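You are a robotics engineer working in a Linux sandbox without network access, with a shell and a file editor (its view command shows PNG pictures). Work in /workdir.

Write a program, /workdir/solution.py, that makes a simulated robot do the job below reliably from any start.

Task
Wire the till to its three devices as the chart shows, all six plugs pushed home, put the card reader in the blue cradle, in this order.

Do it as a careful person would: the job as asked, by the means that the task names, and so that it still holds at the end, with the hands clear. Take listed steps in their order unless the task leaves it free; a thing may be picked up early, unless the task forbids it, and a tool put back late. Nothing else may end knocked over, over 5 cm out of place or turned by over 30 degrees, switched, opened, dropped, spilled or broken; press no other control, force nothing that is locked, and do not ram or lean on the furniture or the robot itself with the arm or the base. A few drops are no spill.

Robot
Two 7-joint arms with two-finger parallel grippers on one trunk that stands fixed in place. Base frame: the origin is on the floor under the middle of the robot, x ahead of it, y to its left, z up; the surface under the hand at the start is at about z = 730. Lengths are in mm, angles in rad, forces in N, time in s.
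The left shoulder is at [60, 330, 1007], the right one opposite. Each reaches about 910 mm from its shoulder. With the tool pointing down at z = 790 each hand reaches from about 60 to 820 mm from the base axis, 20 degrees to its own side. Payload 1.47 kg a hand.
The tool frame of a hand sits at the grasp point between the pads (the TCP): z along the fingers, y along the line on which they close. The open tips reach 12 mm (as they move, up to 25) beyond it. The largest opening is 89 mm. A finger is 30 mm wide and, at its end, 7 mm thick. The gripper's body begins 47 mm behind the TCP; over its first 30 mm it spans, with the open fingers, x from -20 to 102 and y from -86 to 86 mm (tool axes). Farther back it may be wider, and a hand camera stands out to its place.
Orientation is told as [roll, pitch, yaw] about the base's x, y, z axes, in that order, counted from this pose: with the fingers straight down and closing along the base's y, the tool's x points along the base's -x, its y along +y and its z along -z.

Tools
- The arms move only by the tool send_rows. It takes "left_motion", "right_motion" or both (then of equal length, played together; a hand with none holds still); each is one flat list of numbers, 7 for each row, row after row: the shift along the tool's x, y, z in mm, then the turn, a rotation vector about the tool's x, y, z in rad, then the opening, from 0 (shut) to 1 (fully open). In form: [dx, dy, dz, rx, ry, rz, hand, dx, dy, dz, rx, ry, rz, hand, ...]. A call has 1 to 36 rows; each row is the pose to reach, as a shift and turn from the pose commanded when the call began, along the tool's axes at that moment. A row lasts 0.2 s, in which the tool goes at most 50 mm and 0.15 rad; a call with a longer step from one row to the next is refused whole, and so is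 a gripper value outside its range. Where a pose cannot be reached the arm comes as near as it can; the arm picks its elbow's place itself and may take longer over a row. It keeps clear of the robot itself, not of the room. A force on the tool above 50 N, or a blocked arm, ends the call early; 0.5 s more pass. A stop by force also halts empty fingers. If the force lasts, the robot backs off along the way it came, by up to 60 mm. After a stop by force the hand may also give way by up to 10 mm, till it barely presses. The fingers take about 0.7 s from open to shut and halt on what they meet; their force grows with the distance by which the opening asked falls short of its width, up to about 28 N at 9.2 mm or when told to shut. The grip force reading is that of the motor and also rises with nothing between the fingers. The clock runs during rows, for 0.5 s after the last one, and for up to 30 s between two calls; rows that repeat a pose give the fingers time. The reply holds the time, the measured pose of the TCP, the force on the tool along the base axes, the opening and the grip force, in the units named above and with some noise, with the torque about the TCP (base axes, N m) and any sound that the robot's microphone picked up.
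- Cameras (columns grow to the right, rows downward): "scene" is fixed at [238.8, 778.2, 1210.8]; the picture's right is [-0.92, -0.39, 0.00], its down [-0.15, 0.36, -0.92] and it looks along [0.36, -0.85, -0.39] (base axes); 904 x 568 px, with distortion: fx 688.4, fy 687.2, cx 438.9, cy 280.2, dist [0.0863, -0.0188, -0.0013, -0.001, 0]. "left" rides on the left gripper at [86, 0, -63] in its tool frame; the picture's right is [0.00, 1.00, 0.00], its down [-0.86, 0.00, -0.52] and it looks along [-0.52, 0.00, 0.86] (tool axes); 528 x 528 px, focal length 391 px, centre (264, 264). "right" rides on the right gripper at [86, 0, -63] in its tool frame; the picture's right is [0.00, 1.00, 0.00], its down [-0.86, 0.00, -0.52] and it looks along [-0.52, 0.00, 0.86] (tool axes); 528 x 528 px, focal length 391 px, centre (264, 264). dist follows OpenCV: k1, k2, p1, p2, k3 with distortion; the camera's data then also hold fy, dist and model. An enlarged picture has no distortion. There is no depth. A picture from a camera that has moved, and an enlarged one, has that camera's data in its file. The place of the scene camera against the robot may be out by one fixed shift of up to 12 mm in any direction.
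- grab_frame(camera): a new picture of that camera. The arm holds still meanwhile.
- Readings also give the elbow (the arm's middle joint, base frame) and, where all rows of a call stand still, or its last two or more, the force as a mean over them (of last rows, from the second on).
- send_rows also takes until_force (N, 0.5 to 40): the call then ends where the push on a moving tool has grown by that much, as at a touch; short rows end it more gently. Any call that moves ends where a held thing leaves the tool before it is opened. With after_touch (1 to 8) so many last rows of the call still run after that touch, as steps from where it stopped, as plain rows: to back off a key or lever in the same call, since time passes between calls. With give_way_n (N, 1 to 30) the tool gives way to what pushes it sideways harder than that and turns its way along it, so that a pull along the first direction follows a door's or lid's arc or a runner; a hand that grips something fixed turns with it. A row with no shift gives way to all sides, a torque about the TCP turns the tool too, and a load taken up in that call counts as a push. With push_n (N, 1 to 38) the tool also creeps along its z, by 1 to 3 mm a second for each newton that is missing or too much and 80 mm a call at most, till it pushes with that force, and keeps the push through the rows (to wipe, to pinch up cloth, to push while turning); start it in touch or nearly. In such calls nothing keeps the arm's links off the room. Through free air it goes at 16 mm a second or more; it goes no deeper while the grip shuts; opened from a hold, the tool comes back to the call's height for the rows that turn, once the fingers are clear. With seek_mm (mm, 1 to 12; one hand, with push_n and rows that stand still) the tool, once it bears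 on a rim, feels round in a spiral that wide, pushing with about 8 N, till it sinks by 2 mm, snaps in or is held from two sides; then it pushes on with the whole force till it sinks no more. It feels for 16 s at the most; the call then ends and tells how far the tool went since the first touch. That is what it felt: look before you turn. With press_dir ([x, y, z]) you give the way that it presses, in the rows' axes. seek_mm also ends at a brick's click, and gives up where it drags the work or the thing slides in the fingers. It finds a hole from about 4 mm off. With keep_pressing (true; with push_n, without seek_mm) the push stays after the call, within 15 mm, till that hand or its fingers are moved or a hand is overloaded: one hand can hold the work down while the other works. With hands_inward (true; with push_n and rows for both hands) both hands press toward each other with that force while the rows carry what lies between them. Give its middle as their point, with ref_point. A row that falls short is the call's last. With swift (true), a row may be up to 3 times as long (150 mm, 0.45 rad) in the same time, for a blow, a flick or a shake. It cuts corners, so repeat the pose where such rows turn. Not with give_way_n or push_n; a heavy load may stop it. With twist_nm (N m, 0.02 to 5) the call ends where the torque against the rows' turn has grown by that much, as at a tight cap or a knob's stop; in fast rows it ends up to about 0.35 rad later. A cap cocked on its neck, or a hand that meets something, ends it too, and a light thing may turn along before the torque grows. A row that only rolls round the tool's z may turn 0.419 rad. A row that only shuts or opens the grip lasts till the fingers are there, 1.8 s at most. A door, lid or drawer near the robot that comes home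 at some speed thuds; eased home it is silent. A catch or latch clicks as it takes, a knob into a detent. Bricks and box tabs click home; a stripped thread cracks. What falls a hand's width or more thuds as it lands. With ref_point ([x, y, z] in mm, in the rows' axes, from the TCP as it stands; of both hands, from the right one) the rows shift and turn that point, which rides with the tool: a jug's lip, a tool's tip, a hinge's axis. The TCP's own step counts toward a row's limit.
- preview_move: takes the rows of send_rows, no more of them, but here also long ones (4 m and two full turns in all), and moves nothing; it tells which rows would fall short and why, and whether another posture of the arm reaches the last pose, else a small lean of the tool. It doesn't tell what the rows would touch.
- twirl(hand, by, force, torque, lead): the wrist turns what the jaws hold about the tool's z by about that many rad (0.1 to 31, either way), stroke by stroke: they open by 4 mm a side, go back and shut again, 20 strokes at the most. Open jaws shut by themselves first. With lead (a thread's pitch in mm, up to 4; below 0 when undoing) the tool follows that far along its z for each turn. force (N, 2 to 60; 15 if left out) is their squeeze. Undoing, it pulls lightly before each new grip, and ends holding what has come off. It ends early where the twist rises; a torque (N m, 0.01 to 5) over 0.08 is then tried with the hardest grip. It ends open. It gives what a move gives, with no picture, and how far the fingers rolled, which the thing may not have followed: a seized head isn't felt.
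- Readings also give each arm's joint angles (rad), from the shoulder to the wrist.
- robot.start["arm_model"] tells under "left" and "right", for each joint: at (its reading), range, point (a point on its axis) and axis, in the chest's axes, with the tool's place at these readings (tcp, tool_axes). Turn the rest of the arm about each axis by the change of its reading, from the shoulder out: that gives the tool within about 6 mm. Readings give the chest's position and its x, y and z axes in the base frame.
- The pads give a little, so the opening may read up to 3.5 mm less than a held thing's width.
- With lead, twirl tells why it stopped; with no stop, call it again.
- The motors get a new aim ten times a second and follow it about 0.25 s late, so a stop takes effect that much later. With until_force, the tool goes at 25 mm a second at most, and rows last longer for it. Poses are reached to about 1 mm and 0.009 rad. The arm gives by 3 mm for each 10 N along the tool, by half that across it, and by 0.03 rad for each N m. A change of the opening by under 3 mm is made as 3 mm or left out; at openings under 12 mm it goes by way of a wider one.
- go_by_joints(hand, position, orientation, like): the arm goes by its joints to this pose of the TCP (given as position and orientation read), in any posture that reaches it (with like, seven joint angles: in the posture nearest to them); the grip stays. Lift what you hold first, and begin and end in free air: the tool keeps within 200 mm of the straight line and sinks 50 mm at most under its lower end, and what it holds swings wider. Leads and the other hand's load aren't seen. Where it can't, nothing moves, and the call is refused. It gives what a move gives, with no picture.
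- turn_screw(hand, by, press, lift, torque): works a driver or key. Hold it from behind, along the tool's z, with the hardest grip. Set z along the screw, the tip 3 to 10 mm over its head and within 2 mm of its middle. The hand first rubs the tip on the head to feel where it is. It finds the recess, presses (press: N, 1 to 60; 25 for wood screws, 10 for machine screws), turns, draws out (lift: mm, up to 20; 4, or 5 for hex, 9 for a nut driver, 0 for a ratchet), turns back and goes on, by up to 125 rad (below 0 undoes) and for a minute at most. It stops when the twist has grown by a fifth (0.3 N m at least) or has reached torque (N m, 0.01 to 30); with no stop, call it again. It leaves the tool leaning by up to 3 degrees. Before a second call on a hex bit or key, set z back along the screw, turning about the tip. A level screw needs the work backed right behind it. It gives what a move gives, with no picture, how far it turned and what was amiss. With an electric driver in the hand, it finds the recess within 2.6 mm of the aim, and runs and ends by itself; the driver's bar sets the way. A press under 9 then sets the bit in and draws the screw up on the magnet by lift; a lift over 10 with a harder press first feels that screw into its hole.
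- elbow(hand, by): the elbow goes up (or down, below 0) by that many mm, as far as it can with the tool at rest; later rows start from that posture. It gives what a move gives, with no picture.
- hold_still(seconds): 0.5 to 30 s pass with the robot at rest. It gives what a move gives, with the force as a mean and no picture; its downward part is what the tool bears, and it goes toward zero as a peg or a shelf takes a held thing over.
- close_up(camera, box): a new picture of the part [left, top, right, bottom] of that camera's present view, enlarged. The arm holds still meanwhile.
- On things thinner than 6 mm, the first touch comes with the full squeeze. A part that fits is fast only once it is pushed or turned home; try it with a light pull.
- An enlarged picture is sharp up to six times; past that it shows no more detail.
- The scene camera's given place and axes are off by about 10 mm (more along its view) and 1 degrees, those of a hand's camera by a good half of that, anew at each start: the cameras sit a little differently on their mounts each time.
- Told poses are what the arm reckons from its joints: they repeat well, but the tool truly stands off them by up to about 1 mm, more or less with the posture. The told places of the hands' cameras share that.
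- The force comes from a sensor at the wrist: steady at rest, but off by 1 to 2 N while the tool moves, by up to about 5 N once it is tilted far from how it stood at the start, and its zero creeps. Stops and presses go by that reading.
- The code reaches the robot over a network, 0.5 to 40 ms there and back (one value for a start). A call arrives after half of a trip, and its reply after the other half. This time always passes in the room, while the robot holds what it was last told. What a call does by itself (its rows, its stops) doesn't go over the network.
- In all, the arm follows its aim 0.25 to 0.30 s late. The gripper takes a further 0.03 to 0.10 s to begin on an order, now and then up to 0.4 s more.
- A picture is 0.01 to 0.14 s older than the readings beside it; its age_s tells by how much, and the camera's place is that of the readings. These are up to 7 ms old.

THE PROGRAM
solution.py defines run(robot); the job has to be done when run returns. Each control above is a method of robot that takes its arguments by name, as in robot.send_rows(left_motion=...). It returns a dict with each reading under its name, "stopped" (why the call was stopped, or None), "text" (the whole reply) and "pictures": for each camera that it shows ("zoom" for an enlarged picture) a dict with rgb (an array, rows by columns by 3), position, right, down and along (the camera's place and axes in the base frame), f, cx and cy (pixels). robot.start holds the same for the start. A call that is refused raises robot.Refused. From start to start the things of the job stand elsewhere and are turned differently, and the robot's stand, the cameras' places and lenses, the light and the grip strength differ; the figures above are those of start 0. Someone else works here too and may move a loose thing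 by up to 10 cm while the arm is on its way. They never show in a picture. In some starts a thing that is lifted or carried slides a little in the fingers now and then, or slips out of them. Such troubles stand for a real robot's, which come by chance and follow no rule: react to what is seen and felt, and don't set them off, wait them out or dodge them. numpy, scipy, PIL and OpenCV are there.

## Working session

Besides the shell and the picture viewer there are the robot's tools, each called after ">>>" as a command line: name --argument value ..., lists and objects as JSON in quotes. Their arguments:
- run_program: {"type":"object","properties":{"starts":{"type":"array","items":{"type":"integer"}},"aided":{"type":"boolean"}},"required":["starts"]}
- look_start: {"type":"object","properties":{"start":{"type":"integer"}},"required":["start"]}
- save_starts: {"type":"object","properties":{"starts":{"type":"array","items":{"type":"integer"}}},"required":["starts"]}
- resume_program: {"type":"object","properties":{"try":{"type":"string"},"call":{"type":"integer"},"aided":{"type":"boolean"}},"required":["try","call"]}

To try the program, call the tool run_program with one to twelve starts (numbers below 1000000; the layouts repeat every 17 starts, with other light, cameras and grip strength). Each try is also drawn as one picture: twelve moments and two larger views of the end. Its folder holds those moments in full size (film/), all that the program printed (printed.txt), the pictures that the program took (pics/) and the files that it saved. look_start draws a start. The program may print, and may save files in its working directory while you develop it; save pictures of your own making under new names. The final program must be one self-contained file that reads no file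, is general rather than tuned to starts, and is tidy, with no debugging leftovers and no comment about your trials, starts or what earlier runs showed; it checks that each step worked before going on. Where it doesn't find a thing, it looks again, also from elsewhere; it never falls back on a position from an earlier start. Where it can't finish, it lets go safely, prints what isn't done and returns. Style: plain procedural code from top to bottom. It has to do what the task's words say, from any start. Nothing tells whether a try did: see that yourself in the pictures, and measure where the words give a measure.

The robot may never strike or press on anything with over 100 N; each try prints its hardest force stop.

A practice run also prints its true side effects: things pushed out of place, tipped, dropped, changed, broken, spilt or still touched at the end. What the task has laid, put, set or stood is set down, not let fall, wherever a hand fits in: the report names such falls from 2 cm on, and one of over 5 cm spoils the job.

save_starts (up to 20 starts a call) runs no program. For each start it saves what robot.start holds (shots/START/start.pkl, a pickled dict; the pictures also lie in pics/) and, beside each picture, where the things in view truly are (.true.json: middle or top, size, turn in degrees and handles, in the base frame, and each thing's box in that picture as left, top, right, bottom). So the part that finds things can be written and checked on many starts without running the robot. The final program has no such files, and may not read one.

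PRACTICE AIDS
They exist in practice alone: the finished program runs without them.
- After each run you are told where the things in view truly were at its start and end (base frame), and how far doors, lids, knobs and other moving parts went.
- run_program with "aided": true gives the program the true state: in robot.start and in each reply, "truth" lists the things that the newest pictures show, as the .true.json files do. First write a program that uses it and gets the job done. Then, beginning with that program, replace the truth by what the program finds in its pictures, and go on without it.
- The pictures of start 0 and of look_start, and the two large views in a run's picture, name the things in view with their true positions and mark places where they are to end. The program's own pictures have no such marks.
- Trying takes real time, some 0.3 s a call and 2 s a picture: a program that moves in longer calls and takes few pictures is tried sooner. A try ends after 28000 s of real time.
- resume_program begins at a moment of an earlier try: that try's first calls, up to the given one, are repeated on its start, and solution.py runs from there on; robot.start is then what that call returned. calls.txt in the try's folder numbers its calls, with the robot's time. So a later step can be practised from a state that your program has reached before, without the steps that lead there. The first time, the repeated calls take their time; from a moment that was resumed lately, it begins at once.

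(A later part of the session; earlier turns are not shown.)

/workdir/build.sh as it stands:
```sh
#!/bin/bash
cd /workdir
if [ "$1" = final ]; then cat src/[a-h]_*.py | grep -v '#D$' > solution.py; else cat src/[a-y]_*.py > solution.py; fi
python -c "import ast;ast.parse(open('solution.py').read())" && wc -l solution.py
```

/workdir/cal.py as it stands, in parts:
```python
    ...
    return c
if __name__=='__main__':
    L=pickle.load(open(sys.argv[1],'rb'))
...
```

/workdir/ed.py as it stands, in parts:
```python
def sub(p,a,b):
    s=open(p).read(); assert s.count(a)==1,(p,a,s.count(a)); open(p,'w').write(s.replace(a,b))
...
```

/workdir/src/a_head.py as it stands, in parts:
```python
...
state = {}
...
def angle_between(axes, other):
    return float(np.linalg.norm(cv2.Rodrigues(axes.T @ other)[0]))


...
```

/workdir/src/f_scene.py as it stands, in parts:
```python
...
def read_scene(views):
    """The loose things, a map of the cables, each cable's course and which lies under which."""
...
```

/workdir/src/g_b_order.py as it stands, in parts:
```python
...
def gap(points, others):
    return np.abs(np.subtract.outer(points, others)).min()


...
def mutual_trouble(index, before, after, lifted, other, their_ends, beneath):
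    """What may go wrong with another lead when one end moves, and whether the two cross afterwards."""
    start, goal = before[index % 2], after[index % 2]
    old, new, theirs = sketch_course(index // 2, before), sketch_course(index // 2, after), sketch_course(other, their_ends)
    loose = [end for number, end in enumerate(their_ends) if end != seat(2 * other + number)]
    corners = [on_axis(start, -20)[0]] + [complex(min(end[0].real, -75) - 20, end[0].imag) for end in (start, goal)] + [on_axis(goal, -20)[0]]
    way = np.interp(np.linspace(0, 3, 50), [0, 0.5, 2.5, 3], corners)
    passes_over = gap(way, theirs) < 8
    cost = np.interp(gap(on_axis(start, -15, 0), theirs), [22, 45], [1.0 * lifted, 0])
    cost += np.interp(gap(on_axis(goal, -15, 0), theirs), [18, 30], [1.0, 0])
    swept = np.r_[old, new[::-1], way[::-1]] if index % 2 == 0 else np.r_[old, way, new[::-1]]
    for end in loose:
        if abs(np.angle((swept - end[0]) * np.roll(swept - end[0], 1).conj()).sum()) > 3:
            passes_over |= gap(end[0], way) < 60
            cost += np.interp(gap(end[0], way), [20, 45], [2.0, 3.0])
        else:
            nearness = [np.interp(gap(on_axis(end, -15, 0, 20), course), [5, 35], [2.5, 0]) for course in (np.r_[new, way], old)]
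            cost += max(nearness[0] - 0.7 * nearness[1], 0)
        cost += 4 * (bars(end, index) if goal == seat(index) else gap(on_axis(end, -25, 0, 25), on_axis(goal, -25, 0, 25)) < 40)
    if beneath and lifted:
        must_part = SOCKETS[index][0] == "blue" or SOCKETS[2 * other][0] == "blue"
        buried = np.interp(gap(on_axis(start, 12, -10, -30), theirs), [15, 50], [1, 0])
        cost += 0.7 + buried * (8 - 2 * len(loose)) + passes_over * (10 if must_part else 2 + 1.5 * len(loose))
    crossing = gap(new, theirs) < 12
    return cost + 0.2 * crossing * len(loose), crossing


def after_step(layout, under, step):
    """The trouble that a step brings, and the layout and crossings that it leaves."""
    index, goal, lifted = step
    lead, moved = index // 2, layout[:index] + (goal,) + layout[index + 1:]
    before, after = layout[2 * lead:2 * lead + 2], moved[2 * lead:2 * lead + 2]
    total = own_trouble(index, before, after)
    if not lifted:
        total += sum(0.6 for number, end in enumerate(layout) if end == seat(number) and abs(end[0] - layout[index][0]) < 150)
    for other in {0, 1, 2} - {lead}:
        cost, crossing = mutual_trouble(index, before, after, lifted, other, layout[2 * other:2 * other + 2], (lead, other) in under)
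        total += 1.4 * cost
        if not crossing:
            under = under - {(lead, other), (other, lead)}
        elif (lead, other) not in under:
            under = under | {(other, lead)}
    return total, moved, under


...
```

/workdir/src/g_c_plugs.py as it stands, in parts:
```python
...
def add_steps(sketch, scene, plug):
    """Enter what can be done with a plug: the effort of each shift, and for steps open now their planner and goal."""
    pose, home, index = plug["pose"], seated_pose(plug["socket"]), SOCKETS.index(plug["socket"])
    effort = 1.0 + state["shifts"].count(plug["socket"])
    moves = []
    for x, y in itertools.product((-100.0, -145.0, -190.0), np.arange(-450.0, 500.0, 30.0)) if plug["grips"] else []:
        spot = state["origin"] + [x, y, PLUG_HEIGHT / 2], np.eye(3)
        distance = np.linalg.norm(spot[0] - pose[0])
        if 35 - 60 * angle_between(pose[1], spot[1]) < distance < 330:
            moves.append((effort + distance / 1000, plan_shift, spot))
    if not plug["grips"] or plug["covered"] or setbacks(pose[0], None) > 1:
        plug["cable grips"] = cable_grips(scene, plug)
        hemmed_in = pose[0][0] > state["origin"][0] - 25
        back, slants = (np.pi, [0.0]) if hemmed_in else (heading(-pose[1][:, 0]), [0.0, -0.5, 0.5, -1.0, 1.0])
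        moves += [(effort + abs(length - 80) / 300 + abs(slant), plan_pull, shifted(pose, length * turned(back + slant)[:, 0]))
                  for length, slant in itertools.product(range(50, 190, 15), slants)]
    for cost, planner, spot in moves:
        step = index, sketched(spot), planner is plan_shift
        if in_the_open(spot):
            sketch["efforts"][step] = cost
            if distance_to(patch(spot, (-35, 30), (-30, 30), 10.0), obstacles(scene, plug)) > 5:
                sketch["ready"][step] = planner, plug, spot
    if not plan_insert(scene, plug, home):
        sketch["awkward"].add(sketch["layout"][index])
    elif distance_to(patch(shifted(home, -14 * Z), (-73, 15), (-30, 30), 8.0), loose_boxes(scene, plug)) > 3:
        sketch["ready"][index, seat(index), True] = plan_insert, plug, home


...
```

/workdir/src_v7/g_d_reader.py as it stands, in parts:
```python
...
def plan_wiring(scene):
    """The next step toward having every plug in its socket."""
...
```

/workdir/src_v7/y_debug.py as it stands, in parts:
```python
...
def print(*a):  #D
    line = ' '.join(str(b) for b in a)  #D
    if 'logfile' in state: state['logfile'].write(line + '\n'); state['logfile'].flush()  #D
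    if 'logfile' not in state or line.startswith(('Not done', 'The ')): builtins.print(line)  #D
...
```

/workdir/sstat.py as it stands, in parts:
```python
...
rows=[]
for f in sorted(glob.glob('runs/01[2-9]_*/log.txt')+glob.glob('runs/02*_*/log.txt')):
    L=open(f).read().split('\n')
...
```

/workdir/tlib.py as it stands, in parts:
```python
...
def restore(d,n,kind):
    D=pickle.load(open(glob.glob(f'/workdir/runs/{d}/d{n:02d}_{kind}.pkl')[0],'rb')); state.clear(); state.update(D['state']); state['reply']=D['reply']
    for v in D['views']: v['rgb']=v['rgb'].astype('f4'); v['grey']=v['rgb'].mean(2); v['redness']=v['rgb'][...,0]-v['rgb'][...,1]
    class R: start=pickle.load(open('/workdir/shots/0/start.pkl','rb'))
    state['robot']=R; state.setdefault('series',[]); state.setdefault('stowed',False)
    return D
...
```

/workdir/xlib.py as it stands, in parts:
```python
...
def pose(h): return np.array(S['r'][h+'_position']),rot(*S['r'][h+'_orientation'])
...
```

View /workdir/m1.jpg

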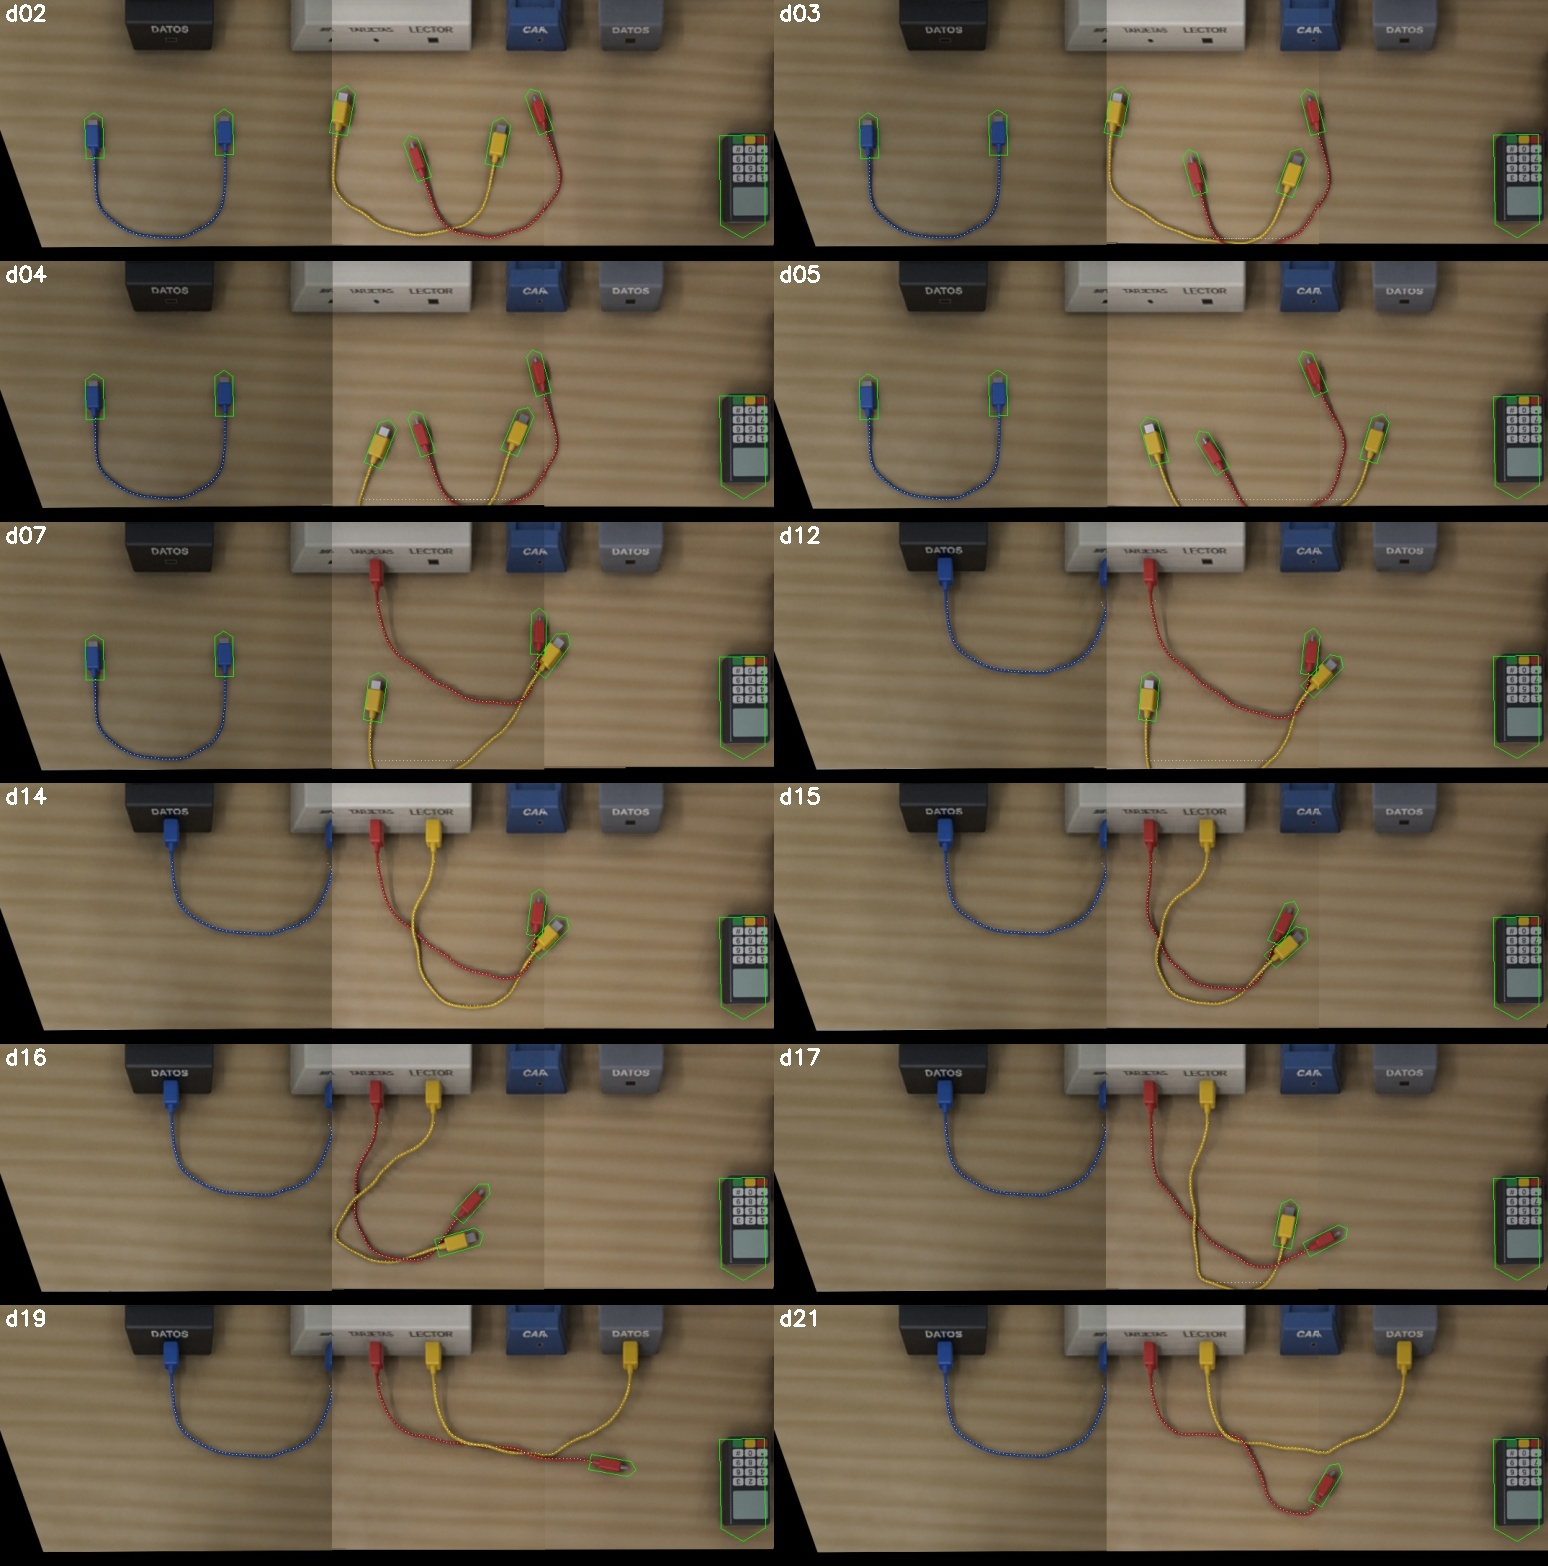

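View /workdir/m.jpg

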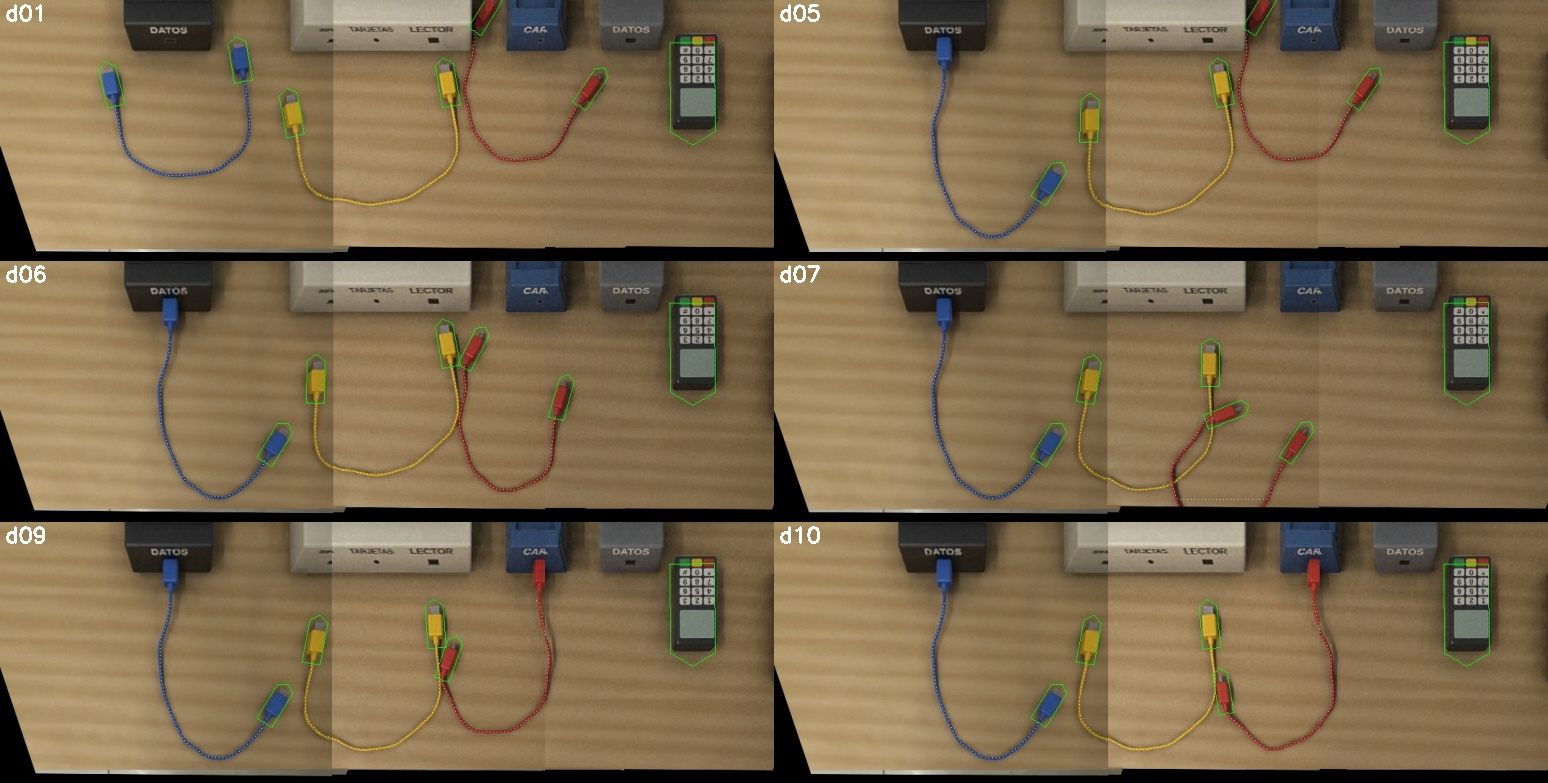

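```bash
cd /workdir && cat > t40.py <<'EOF'
from tlib import *
import io,contextlib,re
def plan_at(d,n):
    D=restore(d,n,'scene'); state.setdefault('caught',False); state.setdefault('spots',[])
    if n<=2: state['shifts']=[]
    buf=io.StringIO()
    with contextlib.redirect_stdout(buf):
        scene=read_scene(D['views']); plan=plan_wiring(scene)
    L=[l for l in buf.getvalue().split('\n') if 'series' in l or 'plan ' in l]
    return plan,L
if __name__=='__main__':
    jobs=[a.split(':') for a in sys.argv[1:]]
    if not jobs:
        for lay in range(17):
            ds=[d for d in sorted(glob.glob('runs/01[56]_start*')+glob.glob('runs/020_start*')) if int(d.split('start')[1])%17==lay]
            d=ds[-1]; t=open(d+'/log.txt').read()
            i=t.index('  series'); n=int(re.findall(r'saved d(\d+)_scene',t[:i])[-1]); jobs.append((d[5:],n))
    for d,n in jobs:
        plan,L=plan_at(d,int(n)); print(int(d.split('start')[1])%17,d,n,L[0][8:] if L else '', '|', re.sub(r'\s+',' ',L[-1][12:70]) if L else '',flush=True)
EOF
time python t40.py > plan_before.txt; cat plan_before.txt
```

```text
Traceback (most recent call last):
  File "/workdir/t40.py", line 19, in <module>
    plan,L=plan_at(d,int(n)); print(int(d.split('start')[1])%17,d,n,L[0][8:] if L else '', '|', re.sub(r'\s+',' ',L[-1][12:70]) if L else '',flush=True)
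                              ~~~~~^^^^^^^^^^^^^^^^^^^^^^^^^^^^^^^^^^^^^^^^^^^^^^^^^^^^^^^^^^^^^^^^^^^^^^^^^^^^^^^^^^^^^^^^^^^^^^^^^^^^^^^^^^^^^^^^^^^^^
TypeError: print() got an unexpected keyword argument 'flush'

real	0m9.856s
user	0m10.067s
sys	0m0.184s
```

```bash
cd /workdir && grep -n "def print" -A8 src/y_debug.py; python - <<'EOF'
s=open('t40.py').read()
s=s.replace("import io,contextlib,re","import io,contextlib,re,builtins,tlib\ntlib.print=builtins.print; print=builtins.print")
open('t40.py','w').write(s)
EOF
time python t40.py > plan_before.txt; cat plan_before.txt
```

```text
8:def print(*a):  #D
9-    line = ' '.join(str(b) for b in a)  #D
10-    if 'logfile' in state: state['logfile'].write(line + '\n'); state['logfile'].flush()  #D
11-    if 'logfile' not in state or line.startswith(('Not done', 'The ')): builtins.print(line)  #D
12-def start_debug():  #D
13-    state['logfile'] = open('log.txt', 'w'); state['n'] = 0; state['truth'] = []; state['t0'] = time.time(); robot = state['robot']  #D
14-    for name in ('grab_frame', 'close_up'):  #D
15-        def wrapped(f=getattr(robot, name), **k):  #D
16-            r = f(**k); state['calls'] = state.get('calls', 0) + 1; state['truth'] = r.get('truth', []); return r  #D
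0 015_start68 1  6.72 Y1(-100,0) R1(-190,-150) Y2 Y1 R2 R1 B1 B2 {(0, 2)} | shift ('yellow', 'till') [-100. 0. 8.] left [-7. 
1 020_start86 1  7.69 B2 Y1(-106,183)~ Y2(-100,60) R1 R2 Y2(-190,-150) Y1 B1 Y2 set() | insert ('blue', 'till') [-15. 75. 24.] right [-7. 1.2
2 020_start87 2  8.11 B1(-70,369)~ R2(-190,-300) Y2 R2 R1 Y1 B2 B1 {(2, 1)} | shift ('red', 'cradle') [-190. -300. 8.] left [-7. 1
3 020_start88 1  4.99 R1(-90,-145)~ Y2(-190,-90) R1 Y2(-190,-210) R2 Y1 B2 B1 Y2 set() | insert ('blue', 'printer') [-15. 290. 24.] left [-7. 1
4 016_start89 2  8.61 B1 B2(-190,180) Y1(-100,90) Y2(-190,-210) R1 R2 Y1 B2 Y2 {(2, 0)} | insert ('blue', 'printer') [-15. 290. 24.] left [-7. 1
5 020_start90 2  4.9 Y2(-190,-300) Y1 B2(-100,150) B1 R1 B2 R2 Y2 {(1, 2)} | shift ('yellow', 'scanner') [-190. -300. 8.] left [-7. 
6 020_start91 1  5.06 Y2(-190,-330) R1(-100,-90) R2 R1 Y1 B2 B1 Y2 {(1, 2)} | insert ('blue', 'till') [-15. 75. 24.] left [-7. 1.2 
7 016_start75 2  5.83 Y1(-145,30) R2 B2(-100,180) Y2(-145,-270) B1 R1 Y1 Y2 B2 set() | shift ('yellow', 'till') [-100. 60. 8.] left [-7. 
8 020_start93 2  9.04 Y2(-190,-180) R1 R2 Y1 Y2 B1 B2 {(2, 1)} | shift ('yellow', 'scanner') [-190. -180. 8.] left [-7. 
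9 020_start94 1  4.05 Y1 R1(-190,-30) B2 R2(-190,-300) Y2 R2 B1 R1 {(2, 1)} | insert ('yellow', 'till') [-15. -75. 24.] left [-7. 1.
10 020_start95 2  5.5 R2(-75,-282)~ Y2(-190,-150) R1 Y2(-190,-210) R2 Y1 Y2 B1 B2 set() | shift ('yellow', 'scanner') [-190. -120. 8.] left [-7. 
11 016_start96 2  8.8 Y2(-190,-210) R1 R2 B1(-73,390)~ B2(-69,210)~ Y1 Y2 B2 B1 set() | shift ('yellow', 'scanner') [-190. -210. 8.] left [-7. 
12 020_start97 1  7.52 Y2(-100,-120) R2 B2 Y2(-190,-300) Y1 R1 Y2 B1 {(1, 2)} | insert ('blue', 'till') [-15. 75. 24.] left [-7. 1.2 
13 020_start115 2  8.45 B1 R1(-190,-60) R2 Y1 R1 Y2(-67,-144)~ Y2 B2 {(2, 1)} | shift ('red', 'till') [-190. -60. 8.] left [-7. 1.2
14 020_start116 1  7.12 Y2(-81,-152)~ B1 R1(-190,30) R2(-190,-270) Y1 Y2 R2 R1 B2 {(2, 1)} | insert ('blue', 'printer') [-15. 290. 24.] left [-7. 1
15 020_start117 3  6.97 R1 Y1(-145,120) Y2(-190,-210) R2 Y1 B2 B1 Y2 {(0, 2)} | insert ('red', 'till') [-15. 0. 24.] left [-7. 1.2 
16 016_start84 2  5.97 Y1(-190,-30) B2(-100,150) Y2(-190,-360) B1 B2 R1 R2 Y1 Y2 {(1, 2)} | shift ('yellow', 'till') [-190. -30. 8.] left [-7. 
real	2m54.236s
user	2m57.489s
sys	0m1.540s
```

```bash
cd /workdir && python - <<'EOF'
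from ed import *
p='src/g_c_plugs.py'
sub(p,'''    effort = 1.0 + state["shifts"].count(plug["socket"])
''','''    repeats = state["shifts"].count(plug["socket"])
    effort = 1.0 + repeats ** 1.6
''')
sub(p,'''        if 35 - 60 * angle_between(pose[1], spot[1]) < distance < 330:''','''        if 40 * (angle_between(pose[1], spot[1]) < (1.0 if repeats else 0.6)) <= distance < 330:''')
p='src/g_b_order.py'
sub(p,'''    if beneath and lifted:''','''    if not lifted:
        cost += np.interp(gap(np.linspace(start[0], goal[0], 12)[5:], theirs), [12, 30], [1.0 + 2 * beneath, 0])
    elif beneath:''')
EOF
time python t40.py 020_start86:1 020_start86:3 020_start86:4 020_start87:2 020_start88:1 020_start88:4 020_start88:6 020_start95:2 016_start96:2 020_start115:2 020_start116:1 020_start93:7 020_start93:14 020_start93:15
```

```text
1 020_start86 1  9.03 R2 Y2(-190,-90) Y1(-76,183)~ R1 Y1 B2 Y2 B1 set() | insert ('red', 'cradle') [ -15. -215. 24.] right [-7. 
1 020_start86 3  14.77 Y1(-106,184)~ Y2(-190,-30) B1(-190,150) R1 R2 Y2(-190,-150) Y1 B1 Y2 {(2, 0)} | shift ('yellow', 'scanner') [-190. -30. 8.] left [-7. 
1 020_start86 4  13.97 Y2(-145,-30) B1(-100,120) Y1(-151,184)~ R1 Y2(-190,-180) R2 Y1 Y2 B1 {(2, 0)} | shift ('yellow', 'scanner') [-145. -30. 8.] right [-7.
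2 020_start87 2  8.11 R2(-190,-300) Y2 B1(-70,369)~ R2 R1 Y1 B2 B1 {(2, 1)} | shift ('red', 'cradle') [-190. -300. 8.] left [-7. 1
3 020_start88 1  4.99 R1(-90,-145)~ Y2(-190,-90) R1 Y2(-190,-210) R2 Y1 B2 B1 Y2 set() | insert ('blue', 'printer') [-15. 290. 24.] left [-7. 1
3 020_start88 4  5.16 R1(-91,-145)~ Y2(-190,-90) R1 Y2(-190,-210) R2 Y1 Y2 B2 set() | shift ('yellow', 'till') [-145. 90. 8.] right [-7. 
3 020_start88 6  7.6 Y2(-212,-40)~ R1(-104,-129)~ R1 R2 Y2(-170,-191)~ Y1 Y2 B2 set() | pull ('red', 'till') [ -97. -153. 9.] left [0. 0.3 0. 
10 020_start95 2  5.5 R2(-75,-282)~ Y2(-190,-150) R1 Y2(-190,-210) R2 Y1 Y2 B1 B2 set() | shift ('yellow', 'scanner') [-190. -120. 8.] left [-7. 
11 016_start96 2  8.42 B2(-69,210)~ R2(-100,-300) Y2(-190,-180) B1(-73,390)~ R1 R2 Y1 B2 Y2 B1 set() | shift ('red', 'cradle') [-100. -300. 8.] right [-7. 
13 020_start115 2  8.45 R1(-190,-60) R2 Y1 B2 R1 Y2(-67,-144)~ B1 Y2 {(2, 1)} | shift ('red', 'till') [-190. -60. 8.] left [-7. 1.2
14 020_start116 1  7.12 Y2(-81,-152)~ R1(-190,30) R2(-190,-270) Y1 B1 Y2 B2 R2 R1 {(2, 1)} | insert ('blue', 'printer') [-15. 290. 24.] left [-7. 1
8 020_start93 7  7.5 Y2(-193,-262)~ R2(-152,-216)~ B1 B2 R2 Y1 Y2 {(1, 2)} | insert ('blue', 'printer') [-14. 290. 24.] left [-7. 1
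8 020_start93 14  11.19 R2(-150,-144)~ R2 Y2(-183,-196)~ Y2 {(1, 2)} | pull ('red', 'cradle') [-150. -144. 8.] right [0. 0.3 
8 020_start93 15  15.14 Y2(-210,-189)~ R2(-157,-137)~ R2 Y2 {(1, 2)} | pull ('yellow', 'scanner') [-139. -103. 8.] left [0. 0
real	2m3.907s
user	2m6.795s
sys	0m1.236s
```

```bash
cd /workdir && ./build.sh
```

```text
1935 solution.py
```

>>> run_program --starts '[103,120,110,105,113,104,102,109,101,123,132,133]'

```text
start 103: the program ran to its end; ended at 667 s after 525 calls; force stops 0; side effects: none; picture: runs/021_start103/film.png
truly, at the start (base frame, mm): blue lead middle [409.0, 279.0, 733.0]; blue plug middle [538.0, 309.0, 737.0], turned -120.0 degrees; blue plug middle [448.0, 153.0, 737.0], turned -120.0 degrees; yellow lead middle [546.0, 57.0, 733.0]; yellow plug middle [676.0, 131.0, 737.0], turned -108.0 degrees; yellow plug middle [609.0, -79.0, 737.0], turned -108.0 degrees; red lead middle [509.0, -243.0, 733.0]; red plug middle [618.0, -168.0, 737.0], turned -98.0 degrees; red plug middle [592.0, -346.0, 737.0], turned -98.0 degrees; card reader middle [585.0, -506.0, 744.0], turned 123.0 degrees; blue cradle top [743.0, -265.0, 760.0], turned -90.0 degrees
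truly, at the end (base frame, mm): blue lead middle [549.0, 132.0, 741.0]; blue plug middle [639.0, 240.0, 754.0], turned -90.0 degrees; blue plug middle [639.0, 25.0, 754.0], turned -90.0 degrees; yellow lead middle [552.0, -257.0, 742.0]; yellow plug middle [641.0, -395.0, 754.0], turned -90.0 degrees; red lead middle [549.0, -157.0, 740.0]; red plug middle [640.0, -50.0, 754.0], turned -90.0 degrees; red plug middle [640.0, -265.0, 754.0], turned -90.0 degrees; card reader middle [741.0, -267.0, 774.0], turned -90.0 degrees; blue cradle top [743.0, -265.0, 760.0], turned -90.0 degrees; tomato price ticket middle [479.0, 575.0, 757.0], turned -90.0 degrees; breadcrumb price ticket middle [479.0, 650.0, 757.0], turned -90.0 degrees; ticket holder middle [480.0, 650.0, 738.0], turned -90.0 degrees; party balloon pack middle [547.0, -640.0, 787.0], turned -88.0 degrees; party whistle pack middle [547.0, -720.0, 787.0], turned -87.0 degrees; party whistle pack middle [613.0, -640.0, 787.0], turned -88.0 degrees
The till is wired and the card reader lies in its cradle.

start 120: the program ran to its end; ended at 826 s after 622 calls; force stops 0; side effects: none; picture: runs/021_start120/film.png
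truly, at the start (base frame, mm): blue lead middle [409.0, 279.0, 733.0]; blue plug middle [538.0, 309.0, 737.0], turned -120.0 degrees; blue plug middle [448.0, 153.0, 737.0], turned -120.0 degrees; yellow lead middle [546.0, 57.0, 733.0]; yellow plug middle [676.0, 131.0, 737.0], turned -108.0 degrees; yellow plug middle [609.0, -79.0, 737.0], turned -108.0 degrees; red lead middle [509.0, -243.0, 733.0]; red plug middle [618.0, -168.0, 737.0], turned -98.0 degrees; red plug middle [592.0, -346.0, 737.0], turned -98.0 degrees; card reader middle [585.0, -506.0, 744.0], turned 123.0 degrees; blue cradle top [743.0, -265.0, 760.0], turned -90.0 degrees; party balloon pack middle [547.0, -640.0, 787.0], turned -88.0 degrees; party whistle pack middle [613.0, -640.0, 787.0], turned -88.0 degrees
truly, at the end (base frame, mm): blue lead middle [549.0, 133.0, 741.0]; blue plug middle [639.0, 240.0, 754.0], turned -90.0 degrees; blue plug middle [639.0, 25.0, 754.0], turned -90.0 degrees; yellow lead middle [551.0, -260.0, 742.0]; yellow plug middle [641.0, -125.0, 754.0], turned -90.0 degrees; yellow plug middle [641.0, -395.0, 754.0], turned -90.0 degrees; red lead middle [549.0, -158.0, 740.0]; red plug middle [640.0, -50.0, 754.0], turned -90.0 degrees; red plug middle [640.0, -265.0, 754.0], turned -90.0 degrees; card reader middle [743.0, -265.0, 774.0], turned -90.0 degrees; blue cradle top [743.0, -265.0, 760.0], turned -90.0 degrees; party balloon pack middle [547.0, -640.0, 787.0], turned -88.0 degrees; party whistle pack middle [547.0, -720.0, 787.0], turned -87.0 degrees; party whistle pack middle [613.0, -640.0, 787.0], turned -88.0 degrees
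The till is wired and the card reader lies in its cradle.

start 110: the program ran to its end; ended at 806 s after 622 calls; force stops 0; side effects: none; picture: runs/021_start110/film.png
truly, at the start (base frame, mm): blue lead middle [438.0, 355.0, 733.0]; blue plug middle [532.0, 448.0, 737.0], turned -88.0 degrees; blue plug middle [537.0, 268.0, 737.0], turned -88.0 degrees; yellow lead middle [445.0, 15.0, 733.0]; yellow plug middle [567.0, 104.0, 737.0], turned -101.0 degrees; yellow plug middle [524.0, -112.0, 737.0], turned -101.0 degrees; red lead middle [444.0, -118.0, 734.0]; red plug middle [502.0, -1.0, 737.0], turned -71.0 degrees; red plug middle [567.0, -170.0, 737.0], turned -69.0 degrees; card reader middle [545.0, -368.0, 744.0], turned 55.0 degrees; blue cradle top [743.0, -165.0, 760.0], turned -90.0 degrees
truly, at the end (base frame, mm): blue lead middle [549.0, 233.0, 741.0]; blue plug middle [639.0, 340.0, 754.0], turned -90.0 degrees; blue plug middle [639.0, 125.0, 754.0], turned -90.0 degrees; yellow lead middle [551.0, -159.0, 742.0]; yellow plug middle [641.0, -25.0, 754.0], turned -90.0 degrees; yellow plug middle [641.0, -295.0, 754.0], turned -90.0 degrees; red lead middle [549.0, -58.0, 740.0]; red plug middle [640.0, 50.0, 754.0], turned -90.0 degrees; red plug middle [640.0, -165.0, 754.0], turned -90.0 degrees; card reader middle [742.0, -165.0, 774.0], turned -90.0 degrees; blue cradle top [743.0, -165.0, 760.0], turned -90.0 degrees; party balloon pack middle [547.0, -540.0, 787.0], turned -88.0 degrees; party whistle pack middle [547.0, -620.0, 787.0], turned -87.0 degrees; birthday candle pack middle [547.0, -700.0, 787.0], turned -94.0 degrees; party whistle pack middle [613.0, -540.0, 787.0], turned -88.0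 degrees; birthday candle pack middle [613.0, -620.0, 787.0], turned -87.0 degrees
The till is wired and the card reader lies in its cradle.

start 105: the program ran to its end; ended at 887 s after 662 calls; force stops 0; side effects: none; picture: runs/021_start105/film.png
truly, at the start (base frame, mm): blue lead middle [576.0, 265.0, 733.0]; blue plug middle [654.0, 372.0, 737.0], turned -79.0 degrees; blue plug middle [688.0, 195.0, 737.0], turned -79.0 degrees; yellow lead middle [536.0, -3.0, 733.0]; yellow plug middle [615.0, 124.0, 737.0], turned -79.0 degrees; yellow plug middle [656.0, -92.0, 737.0], turned -79.0 degrees; red lead middle [614.0, -173.0, 733.0]; red plug middle [650.0, -291.0, 737.0], turned -125.0 degrees; card reader middle [654.0, -432.0, 744.0], turned 90.0 degrees; blue cradle top [793.0, -215.0, 760.0], turned -90.0 degrees; party whistle pack middle [597.0, -670.0, 787.0], turned -87.0 degrees; party balloon pack middle [597.0, -590.0, 787.0], turned -88.0 degrees
truly, at the end (base frame, mm): blue lead middle [599.0, 183.0, 740.0]; blue plug middle [689.0, 290.0, 754.0], turned -90.0 degrees; blue plug middle [689.0, 75.0, 754.0], turned -90.0 degrees; yellow lead middle [601.0, -210.0, 743.0]; yellow plug middle [691.0, -75.0, 754.0], turned -90.0 degrees; yellow plug middle [691.0, -345.0, 754.0], turned -90.0 degrees; red lead middle [599.0, -120.0, 741.0]; red plug middle [690.0, 0.0, 754.0], turned -90.0 degrees; red plug middle [690.0, -215.0, 754.0], turned -90.0 degrees; card reader middle [792.0, -216.0, 774.0], turned -90.0 degrees; blue cradle top [793.0, -215.0, 760.0], turned -90.0 degrees; party balloon pack middle [597.0, -590.0, 787.0], turned -88.0 degrees; party whistle pack middle [597.0, -670.0, 787.0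], turned -87.0 degrees
The till is wired and the card reader lies in its cradle.

start 113: the program ran to its end; ended at 906 s after 662 calls; force stops 0; side effects: none; picture: runs/021_start113/film.png
truly, at the start (base frame, mm): blue lead middle [653.0, 305.0, 733.0]; blue plug middle [755.0, 388.0, 737.0], turned -94.0 degrees; blue plug middle [744.0, 209.0, 737.0], turned -94.0 degrees; yellow lead middle [508.0, 29.0, 733.0]; yellow plug middle [635.0, 108.0, 737.0], turned -105.0 degrees; yellow plug middle [577.0, -104.0, 737.0], turned -105.0 degrees; red lead middle [570.0, -352.0, 733.0]; red plug middle [650.0, -247.0, 737.0], turned -80.0 degrees; red plug middle [680.0, -424.0, 737.0], turned -80.0 degrees; card reader middle [571.0, -388.0, 747.0], turned -96.0 degrees; blue cradle top [793.0, -215.0, 760.0], turned -90.0 degrees
truly, at the end (base frame, mm): blue lead middle [599.0, 183.0, 741.0]; blue plug middle [689.0, 290.0, 754.0], turned -90.0 degrees; blue plug middle [689.0, 75.0, 754.0], turned -90.0 degrees; yellow lead middle [601.0, -209.0, 742.0]; yellow plug middle [691.0, -75.0, 754.0], turned -90.0 degrees; yellow plug middle [691.0, -345.0, 754.0], turned -90.0 degrees; red lead middle [599.0, -108.0, 741.0]; red plug middle [690.0, 0.0, 754.0], turned -90.0 degrees; red plug middle [690.0, -215.0, 754.0], turned -90.0 degrees; card reader middle [793.0, -215.0, 774.0], turned 90.0 degrees; blue cradle top [793.0, -215.0, 760.0], turned -90.0 degrees; party balloon pack middle [597.0, -590.0, 787.0], turned -88.0 degrees; party whistle pack middle [597.0, -670.0, 787.0], turned -87.0 degrees
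The till is wired and the card reader lies in its cradle.

start 104: the program ran to its end; ended at 793 s after 624 calls; force stops 0; side effects: none; picture: runs/021_start104/film.png
truly, at the start (base frame, mm): blue lead middle [573.0, 341.0, 733.0]; blue plug middle [680.0, 419.0, 737.0], turned -97.0 degrees; blue plug middle [658.0, 240.0, 737.0], turned -97.0 degrees; yellow lead middle [449.0, -22.0, 733.0]; yellow plug middle [506.0, 116.0, 737.0], turned -70.0 degrees; yellow plug middle [583.0, -90.0, 737.0], turned -68.0 degrees; red lead middle [483.0, -87.0, 734.0]; red plug middle [569.0, 11.0, 737.0], turned -85.0 degrees; red plug middle [590.0, -167.0, 737.0], turned -85.0 degrees; card reader middle [579.0, -381.0, 744.0], turned -175.0 degrees; blue cradle top [743.0, -165.0, 760.0], turned -90.0 degrees
truly, at the end (base frame, mm): blue lead middle [549.0, 233.0, 741.0]; blue plug middle [639.0, 340.0, 754.0], turned -90.0 degrees; blue plug middle [639.0, 125.0, 754.0], turned -90.0 degrees; yellow lead middle [551.0, -160.0, 742.0]; yellow plug middle [641.0, -25.0, 754.0], turned -90.0 degrees; yellow plug middle [641.0, -295.0, 754.0], turned -90.0 degrees; red lead middle [549.0, -57.0, 740.0]; red plug middle [640.0, 50.0, 754.0], turned -90.0 degrees; red plug middle [640.0, -165.0, 754.0], turned -90.0 degrees; card reader middle [741.0, -165.0, 774.0], turned -90.0 degrees; blue cradle top [743.0, -165.0, 760.0], turned -90.0 degrees; party balloon pack middle [547.0, -540.0, 787.0], turned -88.0 degrees; party whistle pack middle [547.0, -620.0, 787.0], turned -87.0 degrees; birthday candle pack middle [547.0, -700.0, 787.0], turned -94.0 degrees; party whistle pack middle [613.0, -540.0, 787.0], turned -88.0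 degrees; birthday candle pack middle [613.0, -620.0, 787.0], turned -87.0 degrees
The till is wired and the card reader lies in its cradle.

start 102: the program ran to its end; ended at 680 s after 553 calls; force stops 0; side effects: none; picture: runs/021_start102/film.png
truly, at the start (base frame, mm): blue lead middle [467.0, 225.0, 733.0]; blue plug middle [561.0, 318.0, 737.0], turned -88.0 degrees; blue plug middle [566.0, 138.0, 737.0], turned -88.0 degrees; yellow lead middle [422.0, 53.0, 734.0]; yellow plug middle [501.0, 181.0, 738.0], turned -79.0 degrees; yellow plug middle [544.0, -35.0, 737.0], turned -79.0 degrees; red lead middle [442.0, -166.0, 733.0]; red plug middle [568.0, -125.0, 737.0], turned -115.0 degrees; red plug middle [491.0, -288.0, 737.0], turned -115.0 degrees; card reader middle [613.0, -397.0, 744.0], turned -63.0 degrees; blue cradle top [743.0, -165.0, 760.0], turned -90.0 degrees
truly, at the end (base frame, mm): blue lead middle [549.0, 233.0, 740.0]; blue plug middle [639.0, 340.0, 754.0], turned -90.0 degrees; blue plug middle [639.0, 125.0, 754.0], turned -90.0 degrees; red lead middle [549.0, -58.0, 741.0]; red plug middle [640.0, 50.0, 754.0], turned -90.0 degrees; card reader middle [742.0, -166.0, 774.0], turned -90.0 degrees; blue cradle top [743.0, -165.0, 760.0], turned -90.0 degrees; party balloon pack middle [547.0, -540.0, 787.0], turned -88.0 degrees; party whistle pack middle [547.0, -620.0, 787.0], turned -87.0 degrees; birthday candle pack middle [547.0, -700.0, 787.0], turned -94.0 degrees; party whistle pack middle [613.0, -540.0, 787.0], turned -88.0 degrees; birthday candle pack middle [613.0, -620.0, 787.0], turned -87.0 degrees; card tray middle [580.0, -620.0, 741.0], turned -90.0 degrees; party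 balloon pack middle [613.0, -700.0, 787.0], turned -94.0 degrees
The till is wired and the card reader lies in its cradle.

start 109: the program ran to its end; ended at 803 s after 631 calls; force stops 0; side effects: none; picture: runs/021_start109/film.png
truly, at the start (base frame, mm): blue lead middle [562.0, 333.0, 733.0]; blue plug middle [661.0, 421.0, 737.0], turned -91.0 degrees; blue plug middle [657.0, 241.0, 737.0], turned -91.0 degrees; yellow lead middle [512.0, 34.0, 733.0]; yellow plug middle [579.0, 168.0, 737.0], turned -74.0 degrees; yellow plug middle [641.0, -43.0, 737.0], turned -74.0 degrees; red lead middle [562.0, -226.0, 733.0]; red plug middle [661.0, -138.0, 737.0], turned -92.0 degrees; red plug middle [656.0, -318.0, 737.0], turned -92.0 degrees; card reader middle [552.0, -427.0, 744.0], turned 168.0 degrees; blue cradle top [793.0, -215.0, 760.0], turned -90.0 degrees; party balloon pack middle [597.0, -590.0, 787.0], turned -88.0 degrees; party whistle pack middle [663.0, -590.0, 787.0], turned -88.0 degrees
truly, at the end (base frame, mm): blue lead middle [599.0, 182.0, 740.0]; blue plug middle [689.0, 290.0, 754.0], turned -90.0 degrees; blue plug middle [689.0, 75.0, 754.0], turned -90.0 degrees; yellow lead middle [601.0, -210.0, 742.0]; yellow plug middle [691.0, -75.0, 754.0], turned -89.0 degrees; yellow plug middle [691.0, -345.0, 754.0], turned -90.0 degrees; red lead middle [599.0, -108.0, 740.0]; red plug middle [690.0, 0.0, 754.0], turned -90.0 degrees; red plug middle [690.0, -215.0, 754.0], turned -90.0 degrees; card reader middle [790.0, -214.0, 774.0], turned -90.0 degrees; blue cradle top [793.0, -215.0, 760.0], turned -90.0 degrees; party balloon pack middle [597.0, -590.0, 787.0], turned -88.0 degrees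; party whistle pack middle [597.0, -670.0, 787.0], turned -87.0 degrees
The till is wired and the card reader lies in its cradle.

start 101: the program ran to its end; ended at 903 s after 656 calls; force stops 0; side effects: none; picture: runs/021_start101/film.png
truly, at the start (base frame, mm): blue lead middle [559.0, 290.0, 733.0]; blue plug middle [671.0, 361.0, 737.0], turned -101.0 degrees; blue plug middle [636.0, 184.0, 737.0], turned -101.0 degrees; yellow lead middle [498.0, -146.0, 734.0]; yellow plug middle [605.0, -38.0, 737.0], turned -89.0 degrees; yellow plug middle [595.0, -258.0, 737.0], turned -92.0 degrees; red lead middle [501.0, -278.0, 733.0]; red plug middle [584.0, -179.0, 737.0], turned -82.0 degrees; red plug middle [612.0, -356.0, 737.0], turned -85.0 degrees; card reader middle [629.0, -432.0, 744.0], turned -89.0 degrees; blue cradle top [793.0, -265.0, 760.0], turned -90.0 degrees
truly, at the end (base frame, mm): blue lead middle [599.0, 132.0, 741.0]; blue plug middle [689.0, 240.0, 754.0], turned -90.0 degrees; blue plug middle [689.0, 25.0, 754.0], turned -90.0 degrees; yellow lead middle [601.0, -260.0, 742.0]; yellow plug middle [691.0, -125.0, 754.0], turned -89.0 degrees; yellow plug middle [691.0, -395.0, 754.0], turned -90.0 degrees; red lead middle [599.0, -157.0, 741.0]; red plug middle [690.0, -50.0, 754.0], turned -90.0 degrees; red plug middle [690.0, -265.0, 754.0], turned -90.0 degrees; card reader middle [793.0, -266.0, 774.0], turned -90.0 degrees; blue cradle top [793.0, -265.0, 760.0], turned -90.0 degrees; tomato price ticket middle [529.0, 575.0, 757.0], turned -90.0 degrees; breadcrumb price ticket middle [529.0, 650.0, 757.0], turned -90.0 degrees; ticket holder middle [530.0, 650.0, 738.0], turned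 -90.0 degrees; party balloon pack middle [597.0, -640.0, 787.0], turned -88.0 degrees; party whistle pack middle [597.0, -720.0, 787.0], turned -87.0 degrees
The till is wired and the card reader lies in its cradle.

start 123: the program ran to its end; ended at 837 s after 630 calls; force stops 0; side effects: none; picture: runs/021_start123/film.png
truly, at the start (base frame, mm): blue lead middle [467.0, 110.0, 734.0]; blue plug middle [499.0, 239.0, 737.0], turned -56.0 degrees; blue plug middle [597.0, 88.0, 737.0], turned -57.0 degrees; yellow lead middle [518.0, 62.0, 733.0]; yellow plug middle [622.0, 170.0, 737.0], turned -91.0 degrees; yellow plug middle [619.0, -50.0, 737.0], turned -92.0 degrees; red lead middle [535.0, -360.0, 733.0]; red plug middle [604.0, -247.0, 737.0], turned -74.0 degrees; red plug middle [653.0, -420.0, 737.0], turned -74.0 degrees; card reader middle [563.0, -409.0, 747.0], turned 165.0 degrees; blue cradle top [743.0, -215.0, 760.0], turned -90.0 degrees
truly, at the end (base frame, mm): blue lead middle [549.0, 182.0, 740.0]; blue plug middle [639.0, 290.0, 754.0], turned -90.0 degrees; blue plug middle [639.0, 75.0, 754.0], turned -90.0 degrees; yellow lead middle [551.0, -209.0, 742.0]; yellow plug middle [641.0, -345.0, 754.0], turned -90.0 degrees; red lead middle [549.0, -108.0, 741.0]; red plug middle [640.0, 0.0, 754.0], turned -90.0 degrees; party balloon pack middle [547.0, -590.0, 787.0], turned -88.0 degrees; party whistle pack middle [547.0, -670.0, 787.0], turned -87.0 degrees; party whistle pack middle [613.0, -590.0, 787.0], turned -88.0 degrees; birthday candle pack middle [547.0, -750.0, 787.0], turned -94.0 degrees; birthday candle pack middle [613.0, -670.0, 787.0], turned -87.0 degrees; card tray middle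 [580.0, -670.0, 741.0], turned -90.0 degrees
The till is wired and the card reader lies in its cradle.

start 132: the program ran to its end; ended at 792 s after 620 calls; force stops 0; side effects: none; picture: runs/021_start132/film.png
truly, at the start (base frame, mm): blue lead middle [500.0, 355.0, 733.0]; blue plug middle [622.0, 408.0, 737.0], turned -109.0 degrees; blue plug middle [562.0, 238.0, 737.0], turned -109.0 degrees; yellow lead middle [611.0, 60.0, 733.0]; yellow plug middle [646.0, 202.0, 737.0], turned -62.0 degrees; yellow plug middle [749.0, 8.0, 737.0], turned -62.0 degrees; red lead middle [521.0, -92.0, 733.0]; red plug middle [577.0, 28.0, 737.0], turned -68.0 degrees; red plug middle [645.0, -139.0, 737.0], turned -68.0 degrees; card reader middle [610.0, -276.0, 744.0], turned 50.0 degrees; blue cradle top [793.0, -65.0, 760.0], turned -90.0 degrees
truly, at the end (base frame, mm): blue lead middle [599.0, 333.0, 740.0]; blue plug middle [689.0, 440.0, 754.0], turned -90.0 degrees; blue plug middle [689.0, 225.0, 754.0], turned -90.0 degrees; yellow lead middle [610.0, -52.0, 744.0]; yellow plug middle [691.0, 75.0, 754.0], turned -90.0 degrees; yellow plug middle [691.0, -195.0, 754.0], turned -91.0 degrees; red lead middle [600.0, 41.0, 740.0]; red plug middle [690.0, 150.0, 754.0], turned -90.0 degrees; red plug middle [690.0, -65.0, 754.0], turned -90.0 degrees; card reader middle [788.0, -65.0, 774.0], turned 90.0 degrees; blue cradle top [793.0, -65.0, 760.0], turned -90.0 degrees; party whistle pack middle [597.0, -520.0, 787.0], turned -87.0 degrees; party balloon pack middle [597.0, -440.0, 787.0], turned -88.0 degrees; birthday candle pack middle [597.0, -600.0, 787.0], turned -94.0 degrees; birthday candle pack middle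 [663.0, -520.0, 787.0], turned -87.0 degrees; card tray middle [630.0, -520.0, 741.0], turned -90.0 degrees
The till is wired and the card reader lies in its cradle.

start 133: the program ran to its end; ended at 764 s after 588 calls; force stops 0; side effects: none; picture: runs/021_start133/film.png
truly, at the start (base frame, mm): blue lead middle [556.0, 421.0, 733.0]; blue plug middle [660.0, 504.0, 737.0], turned -94.0 degrees; blue plug middle [646.0, 324.0, 737.0], turned -94.0 degrees; yellow lead middle [614.0, 12.0, 733.0]; yellow plug middle [665.0, 153.0, 737.0], turned -67.0 degrees; yellow plug middle [751.0, -50.0, 737.0], turned -67.0 degrees; red lead middle [509.0, -44.0, 733.0]; red plug middle [582.0, 67.0, 738.0], turned -76.0 degrees; red plug middle [624.0, -108.0, 737.0], turned -76.0 degrees; card reader middle [510.0, -302.0, 744.0], turned -12.0 degrees; blue cradle top [793.0, -115.0, 760.0], turned -90.0 degrees; party balloon pack middle [597.0, -490.0, 787.0], turned -88.0 degrees
truly, at the end (base frame, mm): blue lead middle [599.0, 283.0, 741.0]; blue plug middle [689.0, 390.0, 754.0], turned -90.0 degrees; blue plug middle [689.0, 175.0, 754.0], turned -90.0 degrees; yellow lead middle [602.0, -111.0, 740.0]; yellow plug middle [691.0, 25.0, 754.0], turned -90.0 degrees; yellow plug middle [691.0, -245.0, 754.0], turned -90.0 degrees; red lead middle [599.0, -8.0, 741.0]; red plug middle [690.0, 100.0, 754.0], turned -90.0 degrees; red plug middle [690.0, -115.0, 754.0], turned -90.0 degrees; card reader middle [793.0, -115.0, 774.0], turned 90.0 degrees; blue cradle top [793.0, -115.0, 760.0], turned -90.0 degrees; party balloon pack middle [597.0, -490.0, 787.0], turned -88.0 degrees; party whistle pack middle [597.0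, -570.0, 787.0], turned -87.0 degrees; birthday candle pack middle [597.0, -650.0, 787.0], turned -94.0 degrees; tomato price ticket middle [529.0, 725.0, 757.0], turned -90.0 degrees; party whistle pack middle [663.0, -490.0, 787.0], turned -88.0 degrees
The till is wired and the card reader lies in its cradle.
```

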